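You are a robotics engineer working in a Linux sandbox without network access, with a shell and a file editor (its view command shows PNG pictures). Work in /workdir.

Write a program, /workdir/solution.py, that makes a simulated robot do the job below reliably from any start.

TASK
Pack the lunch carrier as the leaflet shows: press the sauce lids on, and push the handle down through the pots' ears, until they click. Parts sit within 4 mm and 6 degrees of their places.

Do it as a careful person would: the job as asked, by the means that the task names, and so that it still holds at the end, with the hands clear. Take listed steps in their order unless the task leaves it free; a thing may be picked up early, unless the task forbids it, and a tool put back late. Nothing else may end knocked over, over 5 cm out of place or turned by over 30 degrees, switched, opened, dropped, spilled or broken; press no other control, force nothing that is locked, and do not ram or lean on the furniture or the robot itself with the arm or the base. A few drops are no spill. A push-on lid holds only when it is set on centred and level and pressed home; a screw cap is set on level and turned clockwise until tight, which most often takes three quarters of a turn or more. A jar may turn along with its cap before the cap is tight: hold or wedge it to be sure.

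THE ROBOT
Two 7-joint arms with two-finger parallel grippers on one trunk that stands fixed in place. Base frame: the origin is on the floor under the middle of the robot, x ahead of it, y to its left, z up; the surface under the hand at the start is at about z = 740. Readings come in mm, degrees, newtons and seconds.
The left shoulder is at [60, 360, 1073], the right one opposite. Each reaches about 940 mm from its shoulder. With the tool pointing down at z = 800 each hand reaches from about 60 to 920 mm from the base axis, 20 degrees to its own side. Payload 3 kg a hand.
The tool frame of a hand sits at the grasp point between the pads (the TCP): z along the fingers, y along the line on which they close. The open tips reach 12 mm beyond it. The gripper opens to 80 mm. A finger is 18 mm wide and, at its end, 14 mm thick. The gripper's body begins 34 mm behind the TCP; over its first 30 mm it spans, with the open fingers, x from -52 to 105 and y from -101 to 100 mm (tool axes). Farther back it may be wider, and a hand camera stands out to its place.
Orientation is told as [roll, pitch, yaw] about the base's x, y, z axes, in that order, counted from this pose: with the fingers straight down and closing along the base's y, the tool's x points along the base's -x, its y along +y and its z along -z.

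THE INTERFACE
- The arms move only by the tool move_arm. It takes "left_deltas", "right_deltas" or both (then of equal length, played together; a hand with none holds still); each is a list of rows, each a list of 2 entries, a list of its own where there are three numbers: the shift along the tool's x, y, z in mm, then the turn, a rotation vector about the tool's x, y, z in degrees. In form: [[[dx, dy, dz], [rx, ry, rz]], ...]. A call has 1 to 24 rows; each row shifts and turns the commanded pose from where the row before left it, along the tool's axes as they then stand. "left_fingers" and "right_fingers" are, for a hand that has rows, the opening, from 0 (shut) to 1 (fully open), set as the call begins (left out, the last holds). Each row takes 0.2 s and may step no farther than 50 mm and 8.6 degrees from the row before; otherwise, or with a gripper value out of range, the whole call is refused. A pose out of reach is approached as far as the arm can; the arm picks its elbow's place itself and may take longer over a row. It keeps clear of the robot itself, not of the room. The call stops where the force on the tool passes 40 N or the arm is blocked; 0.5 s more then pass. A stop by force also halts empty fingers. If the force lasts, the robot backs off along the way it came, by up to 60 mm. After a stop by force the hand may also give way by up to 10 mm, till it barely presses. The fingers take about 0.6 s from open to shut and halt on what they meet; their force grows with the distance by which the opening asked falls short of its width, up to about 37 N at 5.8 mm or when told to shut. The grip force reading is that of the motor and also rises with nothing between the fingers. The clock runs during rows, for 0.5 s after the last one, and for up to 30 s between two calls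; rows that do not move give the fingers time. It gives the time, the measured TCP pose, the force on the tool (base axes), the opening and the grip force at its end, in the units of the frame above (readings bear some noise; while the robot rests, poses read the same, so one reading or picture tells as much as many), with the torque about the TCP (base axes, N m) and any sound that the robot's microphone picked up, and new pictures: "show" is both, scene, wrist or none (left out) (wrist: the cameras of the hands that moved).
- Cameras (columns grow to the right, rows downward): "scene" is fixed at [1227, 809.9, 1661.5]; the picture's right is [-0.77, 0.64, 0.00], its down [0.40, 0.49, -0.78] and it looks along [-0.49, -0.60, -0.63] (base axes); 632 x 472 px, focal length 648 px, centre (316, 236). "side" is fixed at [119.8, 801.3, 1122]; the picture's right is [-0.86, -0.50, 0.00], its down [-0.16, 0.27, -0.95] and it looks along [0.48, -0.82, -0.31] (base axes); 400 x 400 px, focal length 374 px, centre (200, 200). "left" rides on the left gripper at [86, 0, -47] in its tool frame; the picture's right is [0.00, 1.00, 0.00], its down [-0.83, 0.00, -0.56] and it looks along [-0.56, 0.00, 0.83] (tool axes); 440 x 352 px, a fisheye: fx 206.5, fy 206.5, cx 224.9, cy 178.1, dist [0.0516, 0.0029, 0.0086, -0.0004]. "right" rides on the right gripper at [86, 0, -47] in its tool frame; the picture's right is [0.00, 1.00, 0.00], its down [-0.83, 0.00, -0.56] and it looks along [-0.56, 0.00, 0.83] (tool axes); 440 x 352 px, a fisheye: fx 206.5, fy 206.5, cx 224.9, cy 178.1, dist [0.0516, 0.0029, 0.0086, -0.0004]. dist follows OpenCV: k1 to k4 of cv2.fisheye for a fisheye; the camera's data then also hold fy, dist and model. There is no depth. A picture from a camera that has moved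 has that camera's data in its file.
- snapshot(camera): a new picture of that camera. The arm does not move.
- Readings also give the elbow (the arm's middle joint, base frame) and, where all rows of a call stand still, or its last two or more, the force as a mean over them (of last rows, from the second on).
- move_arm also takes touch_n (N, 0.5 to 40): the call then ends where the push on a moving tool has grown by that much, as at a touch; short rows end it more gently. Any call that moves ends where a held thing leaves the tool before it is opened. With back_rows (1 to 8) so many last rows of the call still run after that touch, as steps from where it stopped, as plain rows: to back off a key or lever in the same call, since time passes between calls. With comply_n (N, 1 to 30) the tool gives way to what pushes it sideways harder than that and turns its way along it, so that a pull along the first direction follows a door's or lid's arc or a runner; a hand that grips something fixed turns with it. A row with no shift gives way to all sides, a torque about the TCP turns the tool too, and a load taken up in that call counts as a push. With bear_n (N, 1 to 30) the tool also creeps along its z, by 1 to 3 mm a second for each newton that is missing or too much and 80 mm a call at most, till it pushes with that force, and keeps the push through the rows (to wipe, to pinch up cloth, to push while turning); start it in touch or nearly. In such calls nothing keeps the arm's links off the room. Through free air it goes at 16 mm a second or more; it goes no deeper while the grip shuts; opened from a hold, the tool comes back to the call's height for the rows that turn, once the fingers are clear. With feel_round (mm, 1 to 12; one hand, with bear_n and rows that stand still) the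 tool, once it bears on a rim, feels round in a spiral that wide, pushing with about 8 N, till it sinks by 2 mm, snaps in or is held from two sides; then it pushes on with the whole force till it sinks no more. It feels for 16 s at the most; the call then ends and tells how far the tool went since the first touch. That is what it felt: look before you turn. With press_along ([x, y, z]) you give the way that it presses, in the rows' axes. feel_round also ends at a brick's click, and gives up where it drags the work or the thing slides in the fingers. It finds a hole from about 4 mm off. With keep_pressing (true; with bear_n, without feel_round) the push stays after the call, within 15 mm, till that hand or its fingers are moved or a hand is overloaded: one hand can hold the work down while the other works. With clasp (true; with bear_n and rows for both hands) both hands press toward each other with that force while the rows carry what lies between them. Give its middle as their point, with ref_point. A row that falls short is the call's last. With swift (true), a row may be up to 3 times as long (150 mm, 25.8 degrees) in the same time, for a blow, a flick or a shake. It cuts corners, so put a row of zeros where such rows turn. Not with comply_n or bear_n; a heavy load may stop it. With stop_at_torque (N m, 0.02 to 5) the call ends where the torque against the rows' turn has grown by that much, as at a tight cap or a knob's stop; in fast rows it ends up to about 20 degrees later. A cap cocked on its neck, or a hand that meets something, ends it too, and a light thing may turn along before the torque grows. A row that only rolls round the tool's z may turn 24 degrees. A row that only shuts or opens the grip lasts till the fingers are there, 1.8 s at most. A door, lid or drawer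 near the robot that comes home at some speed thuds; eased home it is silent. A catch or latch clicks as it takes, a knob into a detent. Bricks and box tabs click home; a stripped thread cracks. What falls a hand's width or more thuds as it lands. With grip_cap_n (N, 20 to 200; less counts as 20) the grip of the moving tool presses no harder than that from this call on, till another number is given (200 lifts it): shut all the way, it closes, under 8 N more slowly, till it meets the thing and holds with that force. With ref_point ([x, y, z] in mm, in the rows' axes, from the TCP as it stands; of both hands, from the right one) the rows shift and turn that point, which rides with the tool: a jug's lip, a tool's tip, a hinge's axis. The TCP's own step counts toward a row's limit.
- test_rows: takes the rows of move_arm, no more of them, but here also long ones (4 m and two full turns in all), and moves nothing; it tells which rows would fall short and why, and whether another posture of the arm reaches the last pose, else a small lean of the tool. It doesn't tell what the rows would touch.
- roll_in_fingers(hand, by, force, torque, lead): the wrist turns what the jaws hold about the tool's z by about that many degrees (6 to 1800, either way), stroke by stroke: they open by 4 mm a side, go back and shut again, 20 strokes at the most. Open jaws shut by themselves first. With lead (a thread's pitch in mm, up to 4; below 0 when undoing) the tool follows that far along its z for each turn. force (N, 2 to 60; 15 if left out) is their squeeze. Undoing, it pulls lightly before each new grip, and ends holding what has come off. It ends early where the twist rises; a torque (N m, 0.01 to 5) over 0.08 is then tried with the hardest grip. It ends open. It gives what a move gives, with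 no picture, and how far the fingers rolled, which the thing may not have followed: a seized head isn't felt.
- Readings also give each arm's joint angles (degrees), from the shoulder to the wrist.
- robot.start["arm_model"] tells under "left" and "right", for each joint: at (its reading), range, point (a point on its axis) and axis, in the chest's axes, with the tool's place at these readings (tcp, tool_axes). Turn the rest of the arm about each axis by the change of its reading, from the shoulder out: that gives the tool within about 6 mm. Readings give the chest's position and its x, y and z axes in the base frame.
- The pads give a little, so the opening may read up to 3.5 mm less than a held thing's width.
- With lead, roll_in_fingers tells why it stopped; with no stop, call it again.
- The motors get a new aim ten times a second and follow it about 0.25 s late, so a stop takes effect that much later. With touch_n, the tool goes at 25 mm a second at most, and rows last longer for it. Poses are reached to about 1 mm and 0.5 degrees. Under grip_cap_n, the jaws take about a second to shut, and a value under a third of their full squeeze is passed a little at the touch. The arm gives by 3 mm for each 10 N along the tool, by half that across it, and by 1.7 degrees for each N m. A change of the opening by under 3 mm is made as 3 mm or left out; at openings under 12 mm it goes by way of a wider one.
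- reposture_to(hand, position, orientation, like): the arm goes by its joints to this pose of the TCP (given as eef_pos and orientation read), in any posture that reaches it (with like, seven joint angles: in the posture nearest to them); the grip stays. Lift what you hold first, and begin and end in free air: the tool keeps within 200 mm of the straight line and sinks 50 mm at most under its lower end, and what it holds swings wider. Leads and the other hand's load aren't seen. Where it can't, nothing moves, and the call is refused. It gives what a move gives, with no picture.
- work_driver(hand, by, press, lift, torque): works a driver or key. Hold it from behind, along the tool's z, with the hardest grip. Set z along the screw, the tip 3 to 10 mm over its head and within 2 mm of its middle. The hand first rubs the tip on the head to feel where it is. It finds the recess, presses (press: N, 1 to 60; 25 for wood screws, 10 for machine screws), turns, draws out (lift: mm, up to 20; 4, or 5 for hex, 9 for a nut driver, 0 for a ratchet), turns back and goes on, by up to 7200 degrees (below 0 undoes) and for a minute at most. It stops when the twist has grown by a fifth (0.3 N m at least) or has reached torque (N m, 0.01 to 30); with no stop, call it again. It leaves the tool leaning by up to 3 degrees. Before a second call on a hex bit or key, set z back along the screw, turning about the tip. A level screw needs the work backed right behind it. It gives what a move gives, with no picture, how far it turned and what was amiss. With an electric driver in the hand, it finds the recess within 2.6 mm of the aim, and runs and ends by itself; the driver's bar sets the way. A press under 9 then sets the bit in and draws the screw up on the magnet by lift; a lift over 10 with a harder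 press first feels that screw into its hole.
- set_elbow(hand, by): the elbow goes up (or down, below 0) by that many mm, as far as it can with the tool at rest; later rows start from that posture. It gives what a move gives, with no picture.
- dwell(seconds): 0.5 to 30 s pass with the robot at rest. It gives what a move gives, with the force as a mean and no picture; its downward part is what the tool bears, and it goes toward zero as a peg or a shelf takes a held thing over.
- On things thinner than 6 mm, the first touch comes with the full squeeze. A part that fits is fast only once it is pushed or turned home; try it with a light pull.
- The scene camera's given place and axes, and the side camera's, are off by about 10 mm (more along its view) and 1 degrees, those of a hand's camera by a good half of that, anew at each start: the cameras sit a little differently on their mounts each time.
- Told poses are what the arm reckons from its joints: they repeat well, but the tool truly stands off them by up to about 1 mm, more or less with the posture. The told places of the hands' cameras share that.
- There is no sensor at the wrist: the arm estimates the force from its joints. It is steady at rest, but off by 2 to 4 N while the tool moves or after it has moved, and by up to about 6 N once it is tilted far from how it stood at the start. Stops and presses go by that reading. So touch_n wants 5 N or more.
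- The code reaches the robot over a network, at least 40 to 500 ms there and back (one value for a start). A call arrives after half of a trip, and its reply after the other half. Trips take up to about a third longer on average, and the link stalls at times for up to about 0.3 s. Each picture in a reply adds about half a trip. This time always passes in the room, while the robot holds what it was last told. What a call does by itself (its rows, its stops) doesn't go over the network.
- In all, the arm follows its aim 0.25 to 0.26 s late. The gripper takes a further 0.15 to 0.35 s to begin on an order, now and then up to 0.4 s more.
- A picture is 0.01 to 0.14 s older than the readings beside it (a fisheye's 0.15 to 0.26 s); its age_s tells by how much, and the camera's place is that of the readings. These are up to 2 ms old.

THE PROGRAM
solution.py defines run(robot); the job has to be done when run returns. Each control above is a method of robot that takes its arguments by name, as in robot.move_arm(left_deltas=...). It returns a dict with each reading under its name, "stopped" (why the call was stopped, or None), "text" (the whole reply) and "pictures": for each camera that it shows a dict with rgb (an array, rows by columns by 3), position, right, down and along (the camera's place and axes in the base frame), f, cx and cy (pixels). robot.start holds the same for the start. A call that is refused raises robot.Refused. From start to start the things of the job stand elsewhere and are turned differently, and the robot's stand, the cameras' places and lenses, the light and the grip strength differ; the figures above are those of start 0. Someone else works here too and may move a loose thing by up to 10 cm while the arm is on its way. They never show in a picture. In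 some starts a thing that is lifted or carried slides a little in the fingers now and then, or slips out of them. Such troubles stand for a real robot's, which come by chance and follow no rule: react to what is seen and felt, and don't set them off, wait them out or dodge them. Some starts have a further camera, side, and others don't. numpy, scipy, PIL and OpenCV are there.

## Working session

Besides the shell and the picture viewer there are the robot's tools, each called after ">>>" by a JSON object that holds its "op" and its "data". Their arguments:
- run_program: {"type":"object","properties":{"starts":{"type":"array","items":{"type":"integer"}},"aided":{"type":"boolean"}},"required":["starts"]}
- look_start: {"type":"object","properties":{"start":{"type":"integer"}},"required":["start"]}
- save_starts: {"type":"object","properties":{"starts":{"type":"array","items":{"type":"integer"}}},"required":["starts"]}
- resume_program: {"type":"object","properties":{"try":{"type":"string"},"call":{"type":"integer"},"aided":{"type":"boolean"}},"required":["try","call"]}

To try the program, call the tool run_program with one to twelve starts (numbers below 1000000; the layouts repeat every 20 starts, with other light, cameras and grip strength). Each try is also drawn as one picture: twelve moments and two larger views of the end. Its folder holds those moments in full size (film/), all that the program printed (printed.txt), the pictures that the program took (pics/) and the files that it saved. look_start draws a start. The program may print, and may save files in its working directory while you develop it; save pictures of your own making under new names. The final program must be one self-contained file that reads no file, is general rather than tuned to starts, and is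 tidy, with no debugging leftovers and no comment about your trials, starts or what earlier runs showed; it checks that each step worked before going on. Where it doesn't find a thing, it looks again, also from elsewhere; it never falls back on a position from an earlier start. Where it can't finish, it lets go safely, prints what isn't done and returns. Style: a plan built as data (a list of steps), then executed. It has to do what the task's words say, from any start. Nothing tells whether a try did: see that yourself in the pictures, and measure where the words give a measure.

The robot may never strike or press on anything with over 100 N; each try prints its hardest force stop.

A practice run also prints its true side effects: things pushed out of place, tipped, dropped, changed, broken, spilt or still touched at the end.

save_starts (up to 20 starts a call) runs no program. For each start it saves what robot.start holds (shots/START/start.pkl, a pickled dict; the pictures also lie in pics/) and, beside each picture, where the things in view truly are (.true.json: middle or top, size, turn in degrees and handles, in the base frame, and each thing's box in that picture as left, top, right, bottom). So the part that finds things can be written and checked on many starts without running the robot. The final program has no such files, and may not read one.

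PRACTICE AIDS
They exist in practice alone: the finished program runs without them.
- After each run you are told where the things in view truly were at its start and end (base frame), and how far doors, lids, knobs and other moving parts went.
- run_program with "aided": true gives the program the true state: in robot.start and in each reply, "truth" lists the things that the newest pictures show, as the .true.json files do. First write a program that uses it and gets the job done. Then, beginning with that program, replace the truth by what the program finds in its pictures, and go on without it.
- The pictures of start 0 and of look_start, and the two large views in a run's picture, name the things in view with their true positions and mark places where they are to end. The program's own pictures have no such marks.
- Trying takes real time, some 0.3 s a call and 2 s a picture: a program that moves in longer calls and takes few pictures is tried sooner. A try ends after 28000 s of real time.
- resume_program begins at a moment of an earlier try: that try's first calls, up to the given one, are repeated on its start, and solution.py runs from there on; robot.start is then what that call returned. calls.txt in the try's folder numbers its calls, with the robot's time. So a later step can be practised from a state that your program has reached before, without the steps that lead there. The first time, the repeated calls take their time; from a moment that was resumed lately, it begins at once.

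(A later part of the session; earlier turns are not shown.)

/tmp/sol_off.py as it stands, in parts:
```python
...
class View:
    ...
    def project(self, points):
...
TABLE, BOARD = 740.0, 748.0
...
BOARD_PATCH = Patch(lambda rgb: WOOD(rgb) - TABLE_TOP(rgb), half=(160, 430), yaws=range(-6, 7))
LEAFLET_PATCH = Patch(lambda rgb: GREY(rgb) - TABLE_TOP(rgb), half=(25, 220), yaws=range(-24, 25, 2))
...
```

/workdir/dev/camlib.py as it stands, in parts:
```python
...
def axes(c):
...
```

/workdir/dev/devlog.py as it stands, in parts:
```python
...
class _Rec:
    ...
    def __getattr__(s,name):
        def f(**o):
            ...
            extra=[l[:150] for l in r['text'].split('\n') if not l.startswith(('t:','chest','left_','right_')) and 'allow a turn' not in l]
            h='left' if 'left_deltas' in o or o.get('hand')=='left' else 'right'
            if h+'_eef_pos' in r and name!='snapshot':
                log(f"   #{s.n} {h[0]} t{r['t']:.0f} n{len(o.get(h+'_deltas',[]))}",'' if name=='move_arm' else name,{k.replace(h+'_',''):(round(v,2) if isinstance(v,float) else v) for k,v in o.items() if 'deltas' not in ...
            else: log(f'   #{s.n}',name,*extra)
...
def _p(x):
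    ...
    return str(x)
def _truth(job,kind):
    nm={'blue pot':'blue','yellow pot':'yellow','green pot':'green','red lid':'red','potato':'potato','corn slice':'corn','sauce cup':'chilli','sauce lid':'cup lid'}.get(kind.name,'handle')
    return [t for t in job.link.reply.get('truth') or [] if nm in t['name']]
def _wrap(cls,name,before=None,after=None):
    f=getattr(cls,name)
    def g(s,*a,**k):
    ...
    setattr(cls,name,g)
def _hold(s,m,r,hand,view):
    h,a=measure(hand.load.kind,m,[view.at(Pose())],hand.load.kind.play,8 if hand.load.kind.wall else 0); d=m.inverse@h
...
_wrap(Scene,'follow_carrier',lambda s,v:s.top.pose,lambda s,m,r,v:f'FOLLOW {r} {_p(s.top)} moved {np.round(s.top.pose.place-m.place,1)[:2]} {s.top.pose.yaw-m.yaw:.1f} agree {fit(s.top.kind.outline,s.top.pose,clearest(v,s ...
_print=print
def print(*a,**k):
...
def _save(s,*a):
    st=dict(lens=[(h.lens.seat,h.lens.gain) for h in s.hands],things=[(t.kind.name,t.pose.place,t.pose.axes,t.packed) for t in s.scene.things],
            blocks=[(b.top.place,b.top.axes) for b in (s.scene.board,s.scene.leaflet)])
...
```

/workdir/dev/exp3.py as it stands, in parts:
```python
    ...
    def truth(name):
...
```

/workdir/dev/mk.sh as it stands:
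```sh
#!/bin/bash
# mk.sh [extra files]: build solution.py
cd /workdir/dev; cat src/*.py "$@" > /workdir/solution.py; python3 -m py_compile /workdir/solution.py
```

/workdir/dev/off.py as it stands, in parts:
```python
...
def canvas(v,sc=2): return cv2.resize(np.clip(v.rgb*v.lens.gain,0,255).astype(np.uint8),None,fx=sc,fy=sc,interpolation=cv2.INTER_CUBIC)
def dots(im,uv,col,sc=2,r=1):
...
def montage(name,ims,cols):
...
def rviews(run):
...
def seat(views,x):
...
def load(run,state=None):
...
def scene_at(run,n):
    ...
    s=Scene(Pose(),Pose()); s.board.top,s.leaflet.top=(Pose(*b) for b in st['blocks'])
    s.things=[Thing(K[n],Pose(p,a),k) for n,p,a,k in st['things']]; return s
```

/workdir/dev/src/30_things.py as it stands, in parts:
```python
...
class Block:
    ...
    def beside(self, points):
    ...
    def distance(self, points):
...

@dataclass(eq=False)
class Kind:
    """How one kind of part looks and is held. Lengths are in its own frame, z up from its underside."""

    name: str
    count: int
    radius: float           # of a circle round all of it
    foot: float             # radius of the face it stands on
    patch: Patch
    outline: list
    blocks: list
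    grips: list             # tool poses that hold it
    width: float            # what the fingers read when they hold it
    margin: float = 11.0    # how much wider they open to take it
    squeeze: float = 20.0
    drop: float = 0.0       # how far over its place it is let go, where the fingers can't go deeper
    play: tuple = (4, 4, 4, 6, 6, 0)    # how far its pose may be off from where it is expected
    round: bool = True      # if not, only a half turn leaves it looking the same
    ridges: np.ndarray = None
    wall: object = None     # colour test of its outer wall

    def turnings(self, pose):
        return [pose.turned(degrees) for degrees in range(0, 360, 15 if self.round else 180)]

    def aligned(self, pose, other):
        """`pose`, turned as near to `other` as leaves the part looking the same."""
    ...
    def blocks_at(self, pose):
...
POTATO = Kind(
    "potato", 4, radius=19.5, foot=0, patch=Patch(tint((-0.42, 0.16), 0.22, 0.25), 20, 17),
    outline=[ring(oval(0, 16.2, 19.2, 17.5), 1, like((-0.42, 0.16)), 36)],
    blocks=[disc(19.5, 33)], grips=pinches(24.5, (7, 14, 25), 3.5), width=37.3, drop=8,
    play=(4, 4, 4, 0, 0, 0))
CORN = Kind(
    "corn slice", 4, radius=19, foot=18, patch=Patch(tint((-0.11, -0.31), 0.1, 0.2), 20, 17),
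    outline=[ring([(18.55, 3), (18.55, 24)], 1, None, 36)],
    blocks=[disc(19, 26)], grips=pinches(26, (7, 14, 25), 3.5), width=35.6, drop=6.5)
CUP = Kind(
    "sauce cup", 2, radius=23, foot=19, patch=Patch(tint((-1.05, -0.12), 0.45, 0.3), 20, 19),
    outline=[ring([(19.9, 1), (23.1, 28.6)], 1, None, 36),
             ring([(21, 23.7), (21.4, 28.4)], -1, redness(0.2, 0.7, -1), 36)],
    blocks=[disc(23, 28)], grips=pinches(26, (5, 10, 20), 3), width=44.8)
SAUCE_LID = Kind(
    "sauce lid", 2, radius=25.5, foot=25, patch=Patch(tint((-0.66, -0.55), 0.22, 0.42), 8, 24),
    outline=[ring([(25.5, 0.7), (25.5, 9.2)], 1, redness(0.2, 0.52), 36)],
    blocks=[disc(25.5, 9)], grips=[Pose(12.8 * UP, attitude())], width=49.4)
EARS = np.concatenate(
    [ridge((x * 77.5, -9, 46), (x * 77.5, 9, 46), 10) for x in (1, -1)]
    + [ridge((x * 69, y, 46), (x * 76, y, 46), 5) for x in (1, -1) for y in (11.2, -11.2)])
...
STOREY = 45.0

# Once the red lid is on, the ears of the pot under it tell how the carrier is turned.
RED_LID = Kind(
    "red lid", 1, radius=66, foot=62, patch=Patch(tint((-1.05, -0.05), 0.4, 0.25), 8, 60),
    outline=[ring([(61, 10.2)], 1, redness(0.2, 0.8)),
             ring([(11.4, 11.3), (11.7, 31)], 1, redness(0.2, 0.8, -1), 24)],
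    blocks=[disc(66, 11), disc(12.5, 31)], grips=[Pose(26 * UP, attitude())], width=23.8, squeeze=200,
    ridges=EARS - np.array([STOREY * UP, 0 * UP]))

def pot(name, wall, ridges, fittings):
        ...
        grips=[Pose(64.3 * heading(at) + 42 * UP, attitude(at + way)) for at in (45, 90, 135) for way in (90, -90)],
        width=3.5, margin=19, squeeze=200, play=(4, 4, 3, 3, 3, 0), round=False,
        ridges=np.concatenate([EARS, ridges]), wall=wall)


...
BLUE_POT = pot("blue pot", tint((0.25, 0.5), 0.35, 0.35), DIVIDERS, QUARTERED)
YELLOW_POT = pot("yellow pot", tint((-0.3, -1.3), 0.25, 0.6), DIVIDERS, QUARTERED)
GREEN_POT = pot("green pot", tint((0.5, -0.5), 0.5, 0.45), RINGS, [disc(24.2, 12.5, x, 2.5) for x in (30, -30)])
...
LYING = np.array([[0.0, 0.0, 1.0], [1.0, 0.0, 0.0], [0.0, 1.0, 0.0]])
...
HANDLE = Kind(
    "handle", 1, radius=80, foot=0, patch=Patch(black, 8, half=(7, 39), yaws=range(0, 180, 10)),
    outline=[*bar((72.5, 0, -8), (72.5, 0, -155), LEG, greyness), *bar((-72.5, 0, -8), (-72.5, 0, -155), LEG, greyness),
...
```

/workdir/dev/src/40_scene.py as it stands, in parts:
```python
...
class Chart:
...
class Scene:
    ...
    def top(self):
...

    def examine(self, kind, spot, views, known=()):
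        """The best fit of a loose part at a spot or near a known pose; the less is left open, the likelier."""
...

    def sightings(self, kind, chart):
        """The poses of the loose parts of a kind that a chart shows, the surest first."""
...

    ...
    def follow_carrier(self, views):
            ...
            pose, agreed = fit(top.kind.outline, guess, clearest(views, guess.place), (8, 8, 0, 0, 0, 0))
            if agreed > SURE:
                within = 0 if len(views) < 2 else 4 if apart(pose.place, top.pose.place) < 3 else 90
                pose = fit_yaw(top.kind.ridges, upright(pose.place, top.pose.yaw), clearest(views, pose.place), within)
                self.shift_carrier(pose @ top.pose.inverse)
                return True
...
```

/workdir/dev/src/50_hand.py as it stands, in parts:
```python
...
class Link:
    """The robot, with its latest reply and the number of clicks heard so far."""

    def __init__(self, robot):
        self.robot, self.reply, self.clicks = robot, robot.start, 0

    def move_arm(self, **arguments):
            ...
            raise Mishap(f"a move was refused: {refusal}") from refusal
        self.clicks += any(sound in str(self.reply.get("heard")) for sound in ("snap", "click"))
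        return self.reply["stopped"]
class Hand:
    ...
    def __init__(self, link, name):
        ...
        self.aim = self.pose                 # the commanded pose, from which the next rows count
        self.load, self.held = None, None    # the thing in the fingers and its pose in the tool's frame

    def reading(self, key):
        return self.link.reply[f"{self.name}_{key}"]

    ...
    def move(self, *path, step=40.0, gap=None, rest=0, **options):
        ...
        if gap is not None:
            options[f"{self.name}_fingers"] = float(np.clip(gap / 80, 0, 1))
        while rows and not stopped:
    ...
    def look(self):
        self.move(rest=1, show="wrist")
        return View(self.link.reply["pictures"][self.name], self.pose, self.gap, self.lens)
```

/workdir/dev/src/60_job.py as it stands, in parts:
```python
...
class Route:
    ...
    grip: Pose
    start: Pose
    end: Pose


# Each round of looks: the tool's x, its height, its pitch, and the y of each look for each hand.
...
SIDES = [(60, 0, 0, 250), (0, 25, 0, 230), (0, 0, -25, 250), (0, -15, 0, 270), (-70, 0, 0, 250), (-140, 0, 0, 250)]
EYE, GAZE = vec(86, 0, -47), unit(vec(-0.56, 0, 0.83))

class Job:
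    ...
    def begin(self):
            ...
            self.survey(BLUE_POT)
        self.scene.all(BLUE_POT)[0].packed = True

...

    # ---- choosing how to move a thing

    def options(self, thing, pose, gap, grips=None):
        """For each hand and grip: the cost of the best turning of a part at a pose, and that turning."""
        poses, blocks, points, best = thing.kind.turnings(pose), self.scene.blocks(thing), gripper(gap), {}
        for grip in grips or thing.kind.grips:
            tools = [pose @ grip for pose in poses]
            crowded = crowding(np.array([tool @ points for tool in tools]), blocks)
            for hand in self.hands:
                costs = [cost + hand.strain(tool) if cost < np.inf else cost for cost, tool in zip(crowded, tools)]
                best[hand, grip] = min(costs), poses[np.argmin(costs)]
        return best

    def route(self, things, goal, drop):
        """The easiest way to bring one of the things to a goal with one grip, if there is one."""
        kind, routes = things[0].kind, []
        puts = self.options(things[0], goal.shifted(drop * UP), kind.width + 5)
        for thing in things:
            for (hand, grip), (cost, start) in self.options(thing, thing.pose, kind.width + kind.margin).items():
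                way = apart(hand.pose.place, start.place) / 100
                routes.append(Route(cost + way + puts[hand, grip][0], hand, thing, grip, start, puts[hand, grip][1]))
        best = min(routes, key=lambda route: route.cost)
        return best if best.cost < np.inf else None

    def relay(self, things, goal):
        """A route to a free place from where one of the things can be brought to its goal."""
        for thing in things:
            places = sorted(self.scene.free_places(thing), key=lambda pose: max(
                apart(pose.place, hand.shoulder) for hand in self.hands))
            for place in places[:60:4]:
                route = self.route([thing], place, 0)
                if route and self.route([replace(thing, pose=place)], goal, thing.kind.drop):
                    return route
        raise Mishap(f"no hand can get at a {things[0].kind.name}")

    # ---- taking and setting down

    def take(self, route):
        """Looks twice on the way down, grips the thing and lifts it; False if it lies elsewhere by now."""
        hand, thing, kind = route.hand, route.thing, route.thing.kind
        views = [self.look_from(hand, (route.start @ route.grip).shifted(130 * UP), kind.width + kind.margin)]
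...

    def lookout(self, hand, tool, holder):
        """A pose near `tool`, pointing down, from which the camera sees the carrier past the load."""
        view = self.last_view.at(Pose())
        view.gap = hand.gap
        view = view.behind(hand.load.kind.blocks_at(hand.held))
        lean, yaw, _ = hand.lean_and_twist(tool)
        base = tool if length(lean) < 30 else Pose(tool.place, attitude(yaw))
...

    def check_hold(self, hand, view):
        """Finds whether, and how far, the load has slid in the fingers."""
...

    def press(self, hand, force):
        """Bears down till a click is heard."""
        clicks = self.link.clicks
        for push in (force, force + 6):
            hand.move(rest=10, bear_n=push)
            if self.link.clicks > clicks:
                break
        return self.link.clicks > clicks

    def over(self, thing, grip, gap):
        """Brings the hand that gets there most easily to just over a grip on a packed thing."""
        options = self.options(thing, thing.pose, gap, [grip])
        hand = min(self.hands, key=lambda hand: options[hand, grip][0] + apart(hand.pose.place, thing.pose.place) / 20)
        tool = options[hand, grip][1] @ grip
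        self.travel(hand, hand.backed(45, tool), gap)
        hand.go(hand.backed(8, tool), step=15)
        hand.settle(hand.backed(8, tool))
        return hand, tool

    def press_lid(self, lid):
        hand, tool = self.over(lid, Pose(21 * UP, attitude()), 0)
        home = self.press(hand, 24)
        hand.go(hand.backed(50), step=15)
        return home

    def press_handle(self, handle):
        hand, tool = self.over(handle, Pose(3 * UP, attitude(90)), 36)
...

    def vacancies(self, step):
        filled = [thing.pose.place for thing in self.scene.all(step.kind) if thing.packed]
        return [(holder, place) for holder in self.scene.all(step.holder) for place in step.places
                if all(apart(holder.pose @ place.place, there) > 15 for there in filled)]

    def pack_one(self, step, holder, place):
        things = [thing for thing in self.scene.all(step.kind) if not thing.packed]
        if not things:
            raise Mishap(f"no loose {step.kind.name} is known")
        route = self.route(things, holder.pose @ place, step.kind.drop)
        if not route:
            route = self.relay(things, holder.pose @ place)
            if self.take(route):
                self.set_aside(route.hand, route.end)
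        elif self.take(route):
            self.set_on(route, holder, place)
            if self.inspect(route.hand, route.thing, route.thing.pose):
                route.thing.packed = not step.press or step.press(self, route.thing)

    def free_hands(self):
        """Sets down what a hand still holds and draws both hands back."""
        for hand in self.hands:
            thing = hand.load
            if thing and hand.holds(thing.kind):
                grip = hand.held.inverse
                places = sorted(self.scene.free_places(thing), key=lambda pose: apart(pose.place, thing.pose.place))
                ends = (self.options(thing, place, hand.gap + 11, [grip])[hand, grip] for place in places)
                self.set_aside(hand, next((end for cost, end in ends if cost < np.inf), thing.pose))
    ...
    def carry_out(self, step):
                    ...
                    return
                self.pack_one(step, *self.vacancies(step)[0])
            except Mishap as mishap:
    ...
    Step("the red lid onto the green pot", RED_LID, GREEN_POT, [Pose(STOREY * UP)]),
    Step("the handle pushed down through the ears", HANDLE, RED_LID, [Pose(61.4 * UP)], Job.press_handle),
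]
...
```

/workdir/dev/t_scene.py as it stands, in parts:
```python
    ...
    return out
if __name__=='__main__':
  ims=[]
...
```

```bash
cd /workdir/dev; python3 - <<'E'
p='/workdir/dev/src/40_scene.py'; s=open(p).read()
a=s.index("    def examine(self"); b=s.index("    def sightings(self")
s=s[:a]+'''    def examine(self, kind, spot, views):
        """The best fit of a part that lies at a spot on the board or the table; a level one is favoured."""
        fits = [measure(kind, guess, views, spread, 90 if kind.wall else 0) for guess, spread in self.rests(kind, spot)]
        return max(fits, key=lambda f: f[1] - 0.04 * (abs(wrap(f[0].tilt, 90)) > 0.5))

'''+s[b:]
s=s.replace("""            if agreed > SURE:
                within = 0 if len(views) < 2 else 4 if apart(pose.place, top.pose.place) < 3 else 90
                pose = fit_yaw(top.kind.ridges, upright(pose.place, top.pose.yaw), clearest(views, pose.place), within)
""","""            if agreed > SURE:
                within = 0 if len(views) < 2 else 4 if apart(pose.place, top.pose.place) < 3 else 90
                pose = fit_yaw(top.kind.ridges, Pose(pose.place, top.pose.axes), views, within)
""")
open(p,'w').write(s)

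p='/workdir/dev/src/30_things.py'; s=open(p).read()
s=s.replace("""    round: bool = True ""","""    near: float = 2.8       # how near to its place it is brought
    round: bool = True """)
s=s.replace("play=(4, 4, 3, 3, 3, 0), round=False,","play=(4, 4, 3, 3, 3, 0), near=1.8, round=False,")
a=s.index("@dataclass(eq=False)\nclass Thing")
s=s[:a]+'''@dataclass(eq=False)
class Thing:
    kind: Kind
    pose: Pose
    packed: bool = False    # it is in or on the carrier
    done: bool = False      # and was found to be in its place
    tries: int = 0

    @property
    def blocks(self):
        return self.kind.blocks_at(self.pose)

    @property
    def opening(self):
        """In a pot there is less room for the fingers."""
        return self.kind.width + self.kind.margin - 5 * self.packed

    @property
    def drop(self):
        return 0.0 if self.packed else self.kind.drop

    @property
    def grips(self):
        return [grip.shifted((self.kind.drop - self.drop) * UP) for grip in self.kind.grips]
'''
open(p,'w').write(s)

p='/workdir/dev/src/60_job.py'; s=open(p).read()
s=s.replace("""    start: Pose
    end: Pose
""","""    start: Pose
    end: Pose
    drop: float
""")
s=s.replace("self.scene.all(BLUE_POT)[0].packed = True","self.scene.all(BLUE_POT)[0].packed = self.scene.all(BLUE_POT)[0].done = True")
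a=s.index("    # ---- choosing how"); b=s.index("    def lookout(self")
s=s[:a]+'''    # ---- choosing how to move a thing

    def options(self, thing, pose, gap, grip):
        """For each hand: the cost of the best turning of a part at a pose, and that turning."""
        poses, points, best = thing.kind.turnings(pose), gripper(gap), {}
        tools = [pose @ grip for pose in poses]
        crowded = crowding(np.array([tool @ points for tool in tools]), self.scene.blocks(thing))
        for hand in self.hands:
            costs = [cost + hand.strain(tool) if cost < np.inf else cost for cost, tool in zip(crowded, tools)]
            best[hand] = min(costs), poses[np.argmin(costs)]
        return best

    def route(self, things, goal, drop):
        """The easiest way to bring one of the things to a goal with one grip, if there is one."""
        routes = []
        for grip in things[0].grips:
            puts = self.options(things[0], goal.shifted(drop * UP), things[0].kind.width + 5, grip)
            for thing in things:
                for hand, (cost, start) in self.options(thing, thing.pose, thing.opening, grip).items():
                    cost += puts[hand][0] + apart(hand.pose.place, start.place) / 100
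                    routes.append(Route(cost, hand, thing, grip, start, puts[hand][1].shifted(-drop * UP), drop))
        best = min(routes, key=lambda route: route.cost)
        return best if best.cost < np.inf else None

    def relay(self, things, goal):
        """A route to a free place from where one of the things can be brought to its goal."""
        for thing in things:
            places = sorted(self.scene.free_places(thing), key=lambda pose: max(
                apart(pose.place, hand.shoulder) for hand in self.hands))
            for place in places[:60:4]:
                route = self.route([thing], place, 0)
                if route and self.route([Thing(thing.kind, place)], goal, thing.kind.drop):
                    return route
        raise Mishap(f"no hand can get at a {things[0].kind.name}")

    # ---- taking and setting down

    def close_in(self, route):
        """Looks twice on the way down to a thing; gives the tool's pose to grip it, or None if it lies elsewhere by now."""
        hand, thing, kind = route.hand, route.thing, route.thing.kind
        views = [self.look_from(hand, (route.start @ route.grip).shifted(130 * UP), thing.opening)]
        if not thing.packed:
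            self.scene.notice(Chart(views, thing.pose.place, (140, 140)))
        start = kind.aligned(thing.pose, route.start)
        if apart(start.place, route.start.place) > 12:
            return None
        if measure(kind, start, views, kind.play)[1] < SURE:
            raise Mishap(f"the {kind.name} is not where it was seen")
        views.append(self.look_from(hand, hand.backed(40, start @ route.grip)))
        fits = [measure(kind, start, views, kind.play, 5 if kind.wall else 0)]
        if not thing.packed:
            pose, agreed = self.scene.examine(kind, upright(start @ (kind.patch.height * UP), bearing(start.axis)), views)
            fits.append((pose, agreed + 0.15))
        if fits[0][1] < SURE:
            raise Mishap(f"the {kind.name} can't be made out from near")
        thing.pose = kind.aligned(max(fits, key=lambda f: f[1])[0], start)
        tool = thing.pose @ route.grip
        return tool if crowding(np.array([tool @ gripper(hand.gap)]), self.scene.blocks(thing))[0] < np.inf else None

    def take(self, route):
        """Grips a thing and lifts it; False if the route has to be planned anew."""
        hand, thing, tool = route.hand, route.thing, self.close_in(route)
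        if not tool:
            return False
        hand.go(hand.backed(20, tool))
        if hand.feel(tool) > 2.5:
            raise Mishap(f"the fingers met something on their way to the {thing.kind.name}")
        held = hand.pose.inverse @ thing.pose
        hand.grasp(thing, held.shifted((0, route.grip.inverse.place[1] - held.place[1], 0)))
        thing.packed = False
        hand.go(hand.aim.shifted(25 * UP), step=12)
        return True

'''+s[b:]
s=s.replace("""        view = self.last_view.at(Pose())
        view.gap = hand.gap
        view = view.behind(hand.load.kind.blocks_at(hand.held))
""","""        view = hand.first_sight.behind(hand.load.kind.blocks_at(hand.held))
""")
a=s.index("    def check_hold(self"); b=s.index("    def press(self")
s=s[:a]+'''    def lower(self, hand, end, drop=0.0):
        """Brings the load down to a pose, or by `drop` over it; gives how far short it stays."""
        tool = end @ hand.held.inverse
        above = tool.shifted((20 + drop + 110 * (hand.load.kind is HANDLE and end.tilt < 45)) * UP)
        self.travel(hand, above.shifted(25 * UP))
        hand.go(above, step=15)
        return hand.feel(tool.shifted((drop or -2) * UP), step=4) - (0 if drop else 2)

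    def thread(self, hand, end):
        """Lowers the handle; where its tips stand on a pair of ears, it feels sideways for the slots."""
        tool, least, offset = end @ hand.held.inverse, np.inf, 0.0
        short = self.lower(hand, end)
        while short > THREADED:
            if short < least - 10:
                least, offsets = short, [offset + aside for aside in (2, -2, 4, -4)]
            if not offsets:
                break
            offset = offsets.pop(0)
            aside, lifted = tool.shifted(offset * end.axes[:, 0]), hand.aim.shifted(4 * UP)
            hand.go(lifted, aside.at_height(lifted.place[2]), step=4)
            short = hand.feel(aside, step=4)
        return short

    def let_go(self, hand):
        thing, hand.load = hand.load, None
        thing.pose = hand.pose @ hand.held
        hand.fingers(thing.kind.width + (5 if thing.kind.width > 10 else 11))
        hand.go(hand.backed(45), step=15)

    def set_aside(self, hand, end):
        self.lower(hand, end)
        self.let_go(hand)

    def set_on(self, route, holder, place):
        """Sets the load on its place, as measured just before."""
        hand, kind, end = route.hand, route.thing.kind, route.end
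        for _ in range(3):
            before, views = self.scene.top.pose, []
            lookout = self.lookout(hand, end @ hand.held.inverse, holder)
            for pose in (lookout, lookout.shifted(70 * UP)):
                views.append(hand.check_hold(self.look_from(hand, pose)))
                self.scene.shift_carrier(before @ self.scene.top.pose.inverse)
                found = self.scene.follow_carrier(views)
                if found and apart(self.scene.top.pose.place, before.place) < 3:
                    break
            if not found:
                raise Mishap("the carrier is not where it was seen")
            if holder.kind is CUP:
                pose, agreed = fit(CUP.outline, holder.pose, views, (1, 1, 0, 0, 0, 0))
                holder.pose = pose if agreed > SURE else holder.pose
            end = kind.aligned(holder.pose @ place, self.scene.top.pose @ before.inverse @ end)
            if apart(self.scene.top.pose.place, before.place) > 15:
                continue
            if self.thread(hand, end) < THREADED if kind is HANDLE else self.lower(hand, end, route.drop) < 3:
                self.let_go(hand)
                route.thing.pose, route.thing.packed = end, True
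                return
        raise Mishap(f"the {kind.name} does not go down to its place")

    # ---- checking and pressing

    def inspect(self, hand, thing, holder, place):
        """Looks from two heights whether a thing sits in its place; after some tries less is asked."""
        kind = thing.kind
        _, yaw, _ = hand.lean_and_twist(hand.pose)
        views = [hand.look(), self.look_from(hand, Pose(hand.aim.place + 80 * UP, attitude(yaw)))]
        if kind.radius < 50:
            self.scene.follow_carrier(views)
        goal = kind.aligned(holder.pose @ place, thing.pose)
        thing.pose, agreed = measure(kind, goal, views, kind.play)
        error = goal.inverse @ kind.aligned(thing.pose, goal)
        self.report(thing, error, agreed)
        if kind is HANDLE:
            thing.pose = goal
            return True
        if agreed < SURE:
            raise Mishap(f"the {kind.name} is not where it was set")
        thing.tries += 1
        seated = abs(error.place[2]) < 3.5 and error.tilt < (3 if kind.radius > 50 else 7)
        if seated:
            thing.pose = upright(thing.pose.at_height(goal.place[2]).place, thing.pose.yaw)
        slack = 1 if thing.tries < 3 else 3.8 / kind.near
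        return seated and length(error.place[:2]) < kind.near * slack and abs(error.yaw) < 2 * slack

    def report(self, thing, error, agreed):
        pass

'''+s[b:]
s=s.replace('''    def press(self, hand, force):
        """Bears down till a click is heard."""
        clicks = self.link.clicks
        for push in (force, force + 6):
            hand.move(rest=10, bear_n=push)
            if self.link.clicks > clicks:
                break
        return self.link.clicks > clicks
''','''    def press(self, hand):
        """Bears down till a click is heard."""
        for force in (24, 30):
            hand.move(rest=10, bear_n=force)
            if self.link.clicked:
                break
''')
s=s.replace('''        options = self.options(thing, thing.pose, gap, [grip])
        hand = min(self.hands, key=lambda hand: options[hand, grip][0] + apart(hand.pose.place, thing.pose.place) / 20)
        tool = options[hand, grip][1] @ grip
''','''        options = self.options(thing, thing.pose, gap, grip)
        hand = min(self.hands, key=lambda hand: options[hand][0] + apart(hand.pose.place, thing.pose.place) / 20)
        tool = options[hand][1] @ grip
''')
s=s.replace("        hand.settle(hand.backed(8, tool))\n","")
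s=s.replace("""        home = self.press(hand, 24)
        hand.go(hand.backed(50), step=15)
        return home
""","""        self.press(hand)
        hand.go(hand.backed(50), step=15)
""")
s=s.replace("""        home = self.press(hand, 24)
        hand.fingers(36)
        hand.go(hand.backed(60), step=15)
        return home
""","""        self.press(hand)
        hand.fingers(36)
        hand.go(hand.backed(60), step=15)
""")
a=s.index("    def vacancies(self"); b=s.index("    def free_hands(self")
s=s[:a]+'''    def vacancies(self, step):
        filled = [thing.pose.place for thing in self.scene.all(step.kind) if thing.done]
        return [(holder, place) for holder in self.scene.all(step.holder) for place in step.places
                if all(apart(holder.pose @ place.place, there) > 15 for there in filled)]

    def pack_one(self, step):
        """Brings one part to a free place; one that lies amiss in the carrier comes first."""
        things, vacancies = [thing for thing in self.scene.all(step.kind) if not thing.done], self.vacancies(step)
        if not things:
            raise Mishap(f"no loose {step.kind.name} is known")
        things = [thing for thing in things if thing.packed][:1] or things
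        holder, place = min(vacancies, key=lambda v: things[0].packed * apart(v[0].pose @ v[1].place, things[0].pose.place))
        route = self.route(things, holder.pose @ place, things[0].drop)
        if not route:
            route = self.relay(things, holder.pose @ place)
            if self.take(route):
                self.set_aside(route.hand, route.end)
        elif self.take(route):
            self.link.clicked = False
            self.set_on(route, holder, place)
            if self.inspect(route.hand, route.thing, holder, place):
                if step.press:
                    step.press(self, route.thing)
                route.thing.done = self.link.clicked or not step.press

'''+s[b:]
s=s.replace("self.pack_one(step, *self.vacancies(step)[0])","self.pack_one(step)")
s=s.replace("ends = (self.options(thing, place, hand.gap + 11, [grip])[hand, grip] for place in places)","ends = (self.options(thing, place, hand.gap + 11, grip)[hand] for place in places)")
s=s.replace("HANDLE, RED_LID, [Pose(61.4 * UP)]","HANDLE, YELLOW_POT, [Pose(151.4 * UP)]")
s=s.replace("EYE, GAZE =","THREADED = 12.0    # with no more than this to go, the handle's tips are in the lowest ears\nEYE, GAZE =")
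open(p,'w').write(s)

p='/workdir/dev/src/50_hand.py'; s=open(p).read()
s=s.replace('"""The robot, with its latest reply and the number of clicks heard so far."""','"""The robot, with its latest reply and whether a click has been heard."""')
s=s.replace("self.robot, self.reply, self.clicks = robot, robot.start, 0","self.robot, self.reply, self.clicked = robot, robot.start, False")
s=s.replace("self.clicks += any(","self.clicked |= any(")
s=s.replace("""its pose in the tool's frame
""","""its pose in the tool's frame
        self.first_sight = None              # a view of it as it was gripped, in the tool's frame
        self.first_held = None
""")
s+='''
    def grasp(self, thing, held):
        """Shuts the fingers on a thing that has this pose in the tool's frame."""
        self.fingers(0, grip_cap_n=thing.kind.squeeze)
        if not self.holds(thing.kind):
            raise Mishap(f"the fingers missed the {thing.kind.name}")
        self.load, self.held, self.first_held = thing, held, held
        self.first_sight = self.look().at(Pose())

    def check_hold(self, view):
        """Finds how far the load has slid since it was gripped; gives what the view shows past the load."""
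        kind, turning = self.load.kind, 8 if self.load.kind.wall else 0
        then, _ = measure(kind, self.first_held, [self.first_sight], kind.play, turning)
        now, agreed = measure(kind, self.first_held, [view.at(Pose())], kind.play, turning)
        if not self.holds(kind) or agreed < SURE - 0.15:
            raise Mishap(f"the {kind.name} has slipped")
        self.slide = then.inverse @ now, agreed
        points = np.concatenate([block.points for block in kind.blocks])
        if length(now @ points - then @ points).max() > 2 + kind.radius / 50:
            self.held = now @ then.inverse @ self.first_held
        return view.behind(kind.blocks_at(self.pose @ self.held))
'''
open(p,'w').write(s)

p='/workdir/dev/devlog.py'; s=open(p).read()
a=s.index("def _truth("); b=s.index("def _wrap(")
s=s[:a]+'''_TR={}
def _truth(link,kind,pose):
    nm={'blue pot':'blue','yellow pot':'yellow','green pot':'green','red lid':'red','potato':'potato','corn slice':'corn','sauce cup':'chilli','sauce lid':'cup lid'}.get(kind.name,'handle')
    c=pose@(UP*{'potato':16.4,'corn slice':13,'sauce cup':14,'sauce lid':4.5,'red lid':15.5}.get(kind.name,25))
    T=[t for t in link.reply.get('truth') or [] if nm in t['name']]
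    if not T: return ''
    t=min(T,key=lambda t:length(vec(*t['centre'])-c))
    return f" | true-est {np.round(vec(*t['centre'])-c,1)} tilt {t['tilt']}"+(f" yaw {wrap(t['yaw']-pose.yaw,180):.1f}" if kind.wall else '')
'''+s[b:]
a=s.index("def _hold("); b=s.index("_print=print")
s=s[:a]+'''def _hold(s,m,r,view):
    d,a=s.slide; k=s.load.kind
    return f'HOLD {k.name} slide(tool) {np.round(s.first_held.axes@d.place,1)} rot {np.round(s.first_held.axes@turn_of(d.axes),1)} agree {a:.2f} used {s.held is not s.first_held}'+_truth(s.link,k,s.pose@s.held)
_wrap(Job,'take',lambda s,r:'TAG take '+_p(r),lambda s,m,res,r:f'TOOK {res} {_p(r.thing)}'+_truth(s.link,r.thing.kind,r.thing.pose))
_wrap(Job,'set_on',lambda s,r,h,p:'TAG set '+r.thing.kind.name)
_wrap(Job,'set_aside',lambda s,h,e:'TAG aside '+_p(e))
_wrap(Hand,'check_hold',None,_hold)
_wrap(Job,'lower',None,lambda s,m,r,h,e,*d:f'LOWER short {r:.1f} end {_p(e)} is {_p(h.pose@h.held)}')
_wrap(Job,'thread',None,lambda s,m,r,h,e:f'THREAD short {r:.1f} is {_p(h.pose@h.held)}')
_wrap(Job,'inspect',lambda s,h,t,*g:'TAG inspect '+t.kind.name,lambda s,m,r,*a:f'INSPECT {r}')
_wrap(Job,'survey',lambda s,k:'TAG survey '+k.name,lambda s,m,r,k:'SCENE '+' '.join(_p(t) for t in s.scene.things if not t.done))
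_wrap(Job,'begin',lambda s:'TAG begin',lambda s,m,r:'SCENE '+' '.join(_p(t) for t in s.scene.things)+f' seats {[np.round(h.lens.seat,1) for h in s.hands]}')
_wrap(Job,'press',lambda s,h:'TAG press',lambda s,m,r,h:f'PRESS {s.link.clicked} z {h.pose.place[2]:.1f}')
_wrap(Job,'report',lambda s,t,e,a:f'CHECK {t.kind.name} err {_p(e)} agree {a:.2f}'+_truth(s.link,t.kind,t.pose))
_wrap(Scene,'follow_carrier',lambda s,v:s.top.pose,lambda s,m,r,v:f'FOLLOW {r} {_p(s.top)} moved {np.round(s.top.pose.place-m.place,1)[:2]} {s.top.pose.yaw-m.yaw:.1f} agree {fit(s.top.kind.outline,s.top.pose,clearest(v,s.top.pose.place),(.1,.1,0,0,0,0),(2,))[1]:.2f}'+_truth(_JOB[0].link,s.top.kind,s.top.pose))
_JOB=[]
_wrap(Job,'__init__',lambda s,r:_JOB.append(s))
def _limit(s,*a):
    if s.link.reply['t']>1250: raise Unfinished('dev time limit')
_wrap(Job,'pack_one',_limit); _wrap(Job,'survey',_limit)
'''+s[b:]
s=s.replace("t.pose.axes,t.packed) for","t.pose.axes,t.packed,t.done) for").replace("Thing(K[n],Pose(p,a),k) for n,p,a,k in","Thing(K[n],Pose(p,a),*k) for n,p,a,*k in")
open(p,'w').write(s)
s=open('off.py').read().replace("Thing(K[n],Pose(p,a),k) for n,p,a,k in","Thing(K[n],Pose(p,a),*k) for n,p,a,*k in"); open('off.py','w').write(s)
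E
./mk.sh devlog.py; python3 -m pyflakes ../solution.py 2>/dev/null | head; cat t_route.py
```

```text
from off import *
class FR:
    Refused=Exception
    start={'chest position':[0,0,1073],'left_eef_pos':[480,520,1040],'right_eef_pos':[480,-520,1040],'left_orientation':[0,0,0],'right_orientation':[0,0,0]}
NM={BLUE_POT:'blue',YELLOW_POT:'yellow',GREEN_POT:'green',RED_LID:'red',POTATO:'potato',CORN:'corn',CUP:'chilli',SAUCE_LID:'cup lid'}
for s in map(int,sys.argv[1:]):
    T=camlib.truth(s); y0=[t for t in T if 'yellow' in t['name']][0]['centre'][1]-175
    job=Job(FR()); sc=job.scene=Scene(Pose((600,y0,748)),Pose((815 if s not in(1,2,8) else 815,y0,740)))
    for k,n in NM.items():
        for t in T:
            if n in t['name']:
                p=tpose(t) if not k.round else Pose(tpose(t).place)
                if t['tilt'] and k is not POTATO:
                    c=vec(*t['centre']); st=4*np.eye(3); o=unit(sc.board.beside(c+st)-sc.board.beside(c-st)); R=turn(np.cross(UP,o)*t['tilt']); p=Pose(c-R[:,2]*t['size'][2]/2,R)
                if k is POTATO: p=Pose(vec(*t['centre'])-16.4*UP)
                sc.things.append(Thing(k,p,k is BLUE_POT))
    sc.things.append(Thing(HANDLE,Pose((681,y0-335,756),LYING))); out=[]; t0=time.time()
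    for step in PLAN:
        while job.vacancies(step):
            h,p=job.vacancies(step)[0]; things=[t for t in sc.all(step.kind) if not t.packed]
            if not things: out.append('MISSING '+step.kind.name); break
            r=job.route(things,h.pose@p,step.kind.drop)
            if not r:
                try: r=job.relay(things,h.pose@p)
                except Mishap as e: out.append(f'FAIL {step.kind.name}{things[0].pose.place.round()}'); things[0].pose=h.pose@p; things[0].packed=True; continue
                out.append(f'relay({r.hand.name[0]} {r.thing.pose.place[:2].round()}->{r.end.place[:2].round()})'); r.thing.pose=r.end; continue
            out.append(f'{step.kind.name[:2] if step.kind is not SAUCE_LID else "li"}{r.hand.name[0].upper()}{r.cost:.0f}/{180-r.grip.tilt:.0f}'); r.thing.pose=h.pose@p; r.thing.packed=True
    print(s,y0,round(time.time()-t0),' '.join(out))
```

```bash
cd /workdir/dev; python3 - <<'E'
p='/workdir/dev/src/40_scene.py'; s=open(p).read()
a=s.index("                within = 0 if len"); b=s.index("                return True\n        return False")
s=s[:a]+'''                within = 0 if len(views) < 2 else 4 if apart(pose.place, top.pose.place) < 3 else 90
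                self.shift_carrier(Pose(pose.at_height(floor).place - top.pose.place))
                pot = top if top.kind.wall else self.all(GREEN_POT)[0]
                level = upright(pot.pose.place, pot.pose.yaw)
                self.shift_carrier(fit_yaw(pot.kind.ridges if pot is top else EARS, level, views, within) @ level.inverse)
'''+s[b:]
open(p,'w').write(s)
p='/workdir/dev/src/30_things.py'; s=open(p).read()
s=s.replace("# Once the red lid is on, the ears of the pot under it tell how the carrier is turned.\n","")
s=s.replace("width=23.8, squeeze=200,\n    ridges=EARS - np.array([STOREY * UP, 0 * UP]))","width=23.8, squeeze=200)")
open(p,'w').write(s)
p='/workdir/dev/src/60_job.py'; s=open(p).read()
s=s.replace("goal = kind.aligned(holder.pose @ place, thing.pose)\n","goal = holder.pose @ place\n")
s=s.replace("kind.play, 5 if kind.wall else 0)]","kind.play)]")
open(p,'w').write(s)
p='/workdir/dev/src/50_hand.py'; s=open(p).read()
s=s.replace("kind, turning = self.load.kind, 8 if self.load.kind.wall else 0","kind = self.load.kind").replace("kind.play, turning)","kind.play, 8)")
open(p,'w').write(s)
E
cat > mock.py <<'E'
# mock.py layouts : run the job on an ideal robot, with perception patched out
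import sys,os,pickle,time,numpy as np, camlib
os.chdir('/tmp')
G={}; exec(compile(open('/workdir/solution.py').read(),'/workdir/solution.py','exec'),G); globals().update({k:v for k,v in G.items() if k not in('print','__name__')})
NM={BLUE_POT:'blue',YELLOW_POT:'yellow',GREEN_POT:'green',RED_LID:'red',POTATO:'potato',CORN:'corn',CUP:'chilli',SAUCE_LID:'cup lid'}
PIC=pickle.load(open('/workdir/shots/0/start.pkl','rb'))['pictures']['right']
def scene_of(s):
    T=camlib.truth(s); y0=[t for t in T if 'yellow' in t['name']][0]['centre'][1]-175
    sc=Scene(Pose((600,y0,748)),Pose(({2:792}.get(s,815),y0,740)))
    for k,n in NM.items():
        for t in T:
            if n in t['name']:
                p=upright(vec(*t['centre'][:2],t['centre'][2]-t['size'][2]/2),0 if k.round else t['yaw'])
                if t['tilt'] and k is not POTATO:
                    c=vec(*t['centre']); st=4*np.eye(3); o=unit(sc.board.beside(c+st)-sc.board.beside(c-st)); R=turn(np.cross(UP,o)*t['tilt']); p=Pose(c-R[:,2]*t['size'][2]/2,R)
                if k is POTATO: p=Pose(vec(*t['centre'])-16.4*UP)
                sc.things.append(Thing(k,p,k is BLUE_POT,k is BLUE_POT))
    sc.things.append(Thing(HANDLE,Pose((681,y0-335,756),LYING))); return sc
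class R:
    class Refused(Exception): pass
    def __init__(s):
        s.P={'left':Pose((480,520,1040),attitude()),'right':Pose((480,-520,1040),attitude())}; s.g={'left':80,'right':80}; s.t=0; s.n=0; s.start=s.rep(); s.worst=[]
    def rep(s,**k):
        r={'t':s.t,'chest position':[0,0,1073],'stopped':None,'text':'','pictures':{},**k}
        for h,p in s.P.items():
            r[h+'_eef_pos']=p.place.tolist(); r[h+'_orientation']=Rotation.from_matrix(p.axes@FINGERS_DOWN).as_euler('xyz',degrees=True).round(2).tolist()
            r[h+'_finger_gap']=s.g[h]; r[h+'_grasp_force']=20; r[h+'_force']=[0,0,0]; r[h+'_joint angles']=[0]*7
            A=p.axes; r['pictures'][h]=dict(PIC,position=p@vec(86,0,-47),right=A@vec(0,1,0),down=A@vec(-.83,0,-.56),along=A@vec(-.56,0,.83))
        return r
    def move_arm(s,**k):
        h='left' if 'left_deltas' in k else 'right'; job=G['_JOB'][-1]; hand=job.hands[h=='left']; rows=k[h+'_deltas']; assert 0<len(rows)<=24
        if h+'_fingers' in k:
            s.g[h]=80*k[h+'_fingers']
            if s.g[h]==0 and 'grip_cap_n' in k: s.g[h]=14 if R.kind is None else R.kind.width
        for d,t in rows:
            assert length(vec(*d))<=50 and length(vec(*t))<=8.6,(d,t)
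            s.P[h]=s.P[h]@Pose(d,turn(t))
            if hand.strain(s.P[h])==np.inf: s.worst.append(f'reach{s.P[h].place.round()}')
            if job.scene:
                pts=s.P[h]@gripper(s.g[h])
                for t in job.scene.things+[None]:
                    if t is hand.load or (t and t.kind is R.kind): continue
                    d=min(b.distance(pts).min() for b in (t.blocks if t else job.scene.blocks()[:3]))
                    if d<-0.5: s.worst.append(f'hit {t.kind.name if t else "ground"} {d:.0f} with {R.kind and R.kind.name}')
        s.t+=0.2*len(rows)+1; s.n+=1
        return s.rep(**({'heard':'snap'} if 'bear_n' in k else {}))
G['fit']=lambda o,g,v,s,r=None:(g,.8); G['fit_yaw']=lambda r,p,v,w:p
Scene.notice=lambda s,*a,**k:list(s.things); Scene.examine=lambda s,k,spot,v:(spot,0.)
_t=Job.take
def take(s,r): R.kind=r.thing.kind; R.out.append(f'{R.kind.name[:2] if R.kind is not SAUCE_LID else "li"}{r.hand.name[0].upper()}{r.cost:.0f}/{180-r.grip.tilt:.0f}'); return _t(s,r)
Job.take=take
if __name__=='__main__':
  for s in map(int,sys.argv[1:]):
    def begin(j): j.scene=scene_of(s)
    Job.begin=begin; R.out=[]; R.kind=None; r=R(); t0=time.time(); G['run'](r)
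    print(s,f'{time.time()-t0:.0f}s sim {r.t:.0f} calls {r.n}',' '.join(R.out),sorted(set(r.worst))[:6])
E
./mk.sh devlog.py; python3 mock.py 0 2 8
```

```text
The lunch carrier is packed.
0 12s sim 672 calls 328 poR51/7 poR58/7 poR63/7 poR83/14 yeR7/0 coR50/7 coR52/7 coR53/7 coR58/7 grR3/0 saL29/5 saL28/5 liL32/0 liL36/0 reL10/0 haR26/55 []
a potato into each quarter of the blue pot: no hand can get at a potato
a potato into each quarter of the blue pot: no hand can get at a potato
a potato into each quarter of the blue pot: no hand can get at a potato
a potato into each quarter of the blue pot: no hand can get at a potato
a potato into each quarter of the blue pot: no hand can get at a potato
a potato into each quarter of the blue pot: no hand can get at a potato
a potato into each quarter of the blue pot: no hand can get at a potato
a potato into each quarter of the blue pot: no hand can get at a potato
a potato into each quarter of the blue pot: no hand can get at a potato
a potato into each quarter of the blue pot: no hand can get at a potato
a potato into each quarter of the blue pot: no hand can get at a potato
a potato into each quarter of the blue pot: no hand can get at a potato
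a potato into each quarter of the blue pot: no hand can get at a potato
Not done: a potato into each quarter of the blue pot; the yellow pot onto the blue one; a corn slice into each quarter of the yellow pot; the green pot onto the yellow one; a sauce cup into each ring of the green pot; a lid pressed onto each sauce cup; the red lid onto the green pot; the handle pushed down through the ears. Reason: no hand can get at a potato.
2 24s sim 499 calls 228 poR52/7 poR56/7 poR59/7 []
The lunch carrier is packed.
8 12s sim 685 calls 339 poR51/7 poR55/7 poR58/7 poR69/7 yeR4/0 coR50/7 coR51/7 coR53/7 coR57/7 grR2/0 saR26/10 saR31/5 liR33/0 liR34/0 reL8/0 reR7/0 haR28/55 []
```

```bash
cd /workdir/dev; cat > t_leaf.py <<'E'
from off import *
seats=pickle.load(open('seats.pkl','rb'))
T,V=rviews('006_start22'); print(seats.keys())
for h in V:
    k=[k for k in seats if '22' in str(k) and h in str(k)][0]; seat(V[h],seats[k])
views=[v for h in V for v in V[h] if v.n]
chart=Chart(views[:4]+V['left'][1:4]); board=next(chart.spots(BOARD_PATCH)); lf=next(s for s in chart.spots(LEAFLET_PATCH,TABLE) if s.place[0]>board.place[0]); print(board.place,board.yaw,lf.place,lf.yaw)
sc=Scene(board,lf); ims=[]
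for v in V['right'][1:4]+V['left'][1:2]:
    im=canvas(v,2); b=sc.leaflet
    e=np.concatenate([np.linspace((-160,y,0),(160,y,0),30) for y in (-230,230)]+[np.linspace((x,-230,0),(x,230,0),40) for x in (-160,160)])
    dots(im,v.project(b.top@e),(255,0,0),2,1.5); ims.append(im)
montage('a',ims,2)
E
python3 t_leaf.py
```

```text
dict_keys([(21, 'right'), (21, 'left'), (22, 'right'), (22, 'left'), (28, 'right'), (28, 'left'), (33, 'right'), (33, 'left'), (35, 'right'), (35, 'left'), (37, 'right'), (37, 'left')])
[600. -54. 748.] 0.0 [819. -42. 740.] 2.0
```

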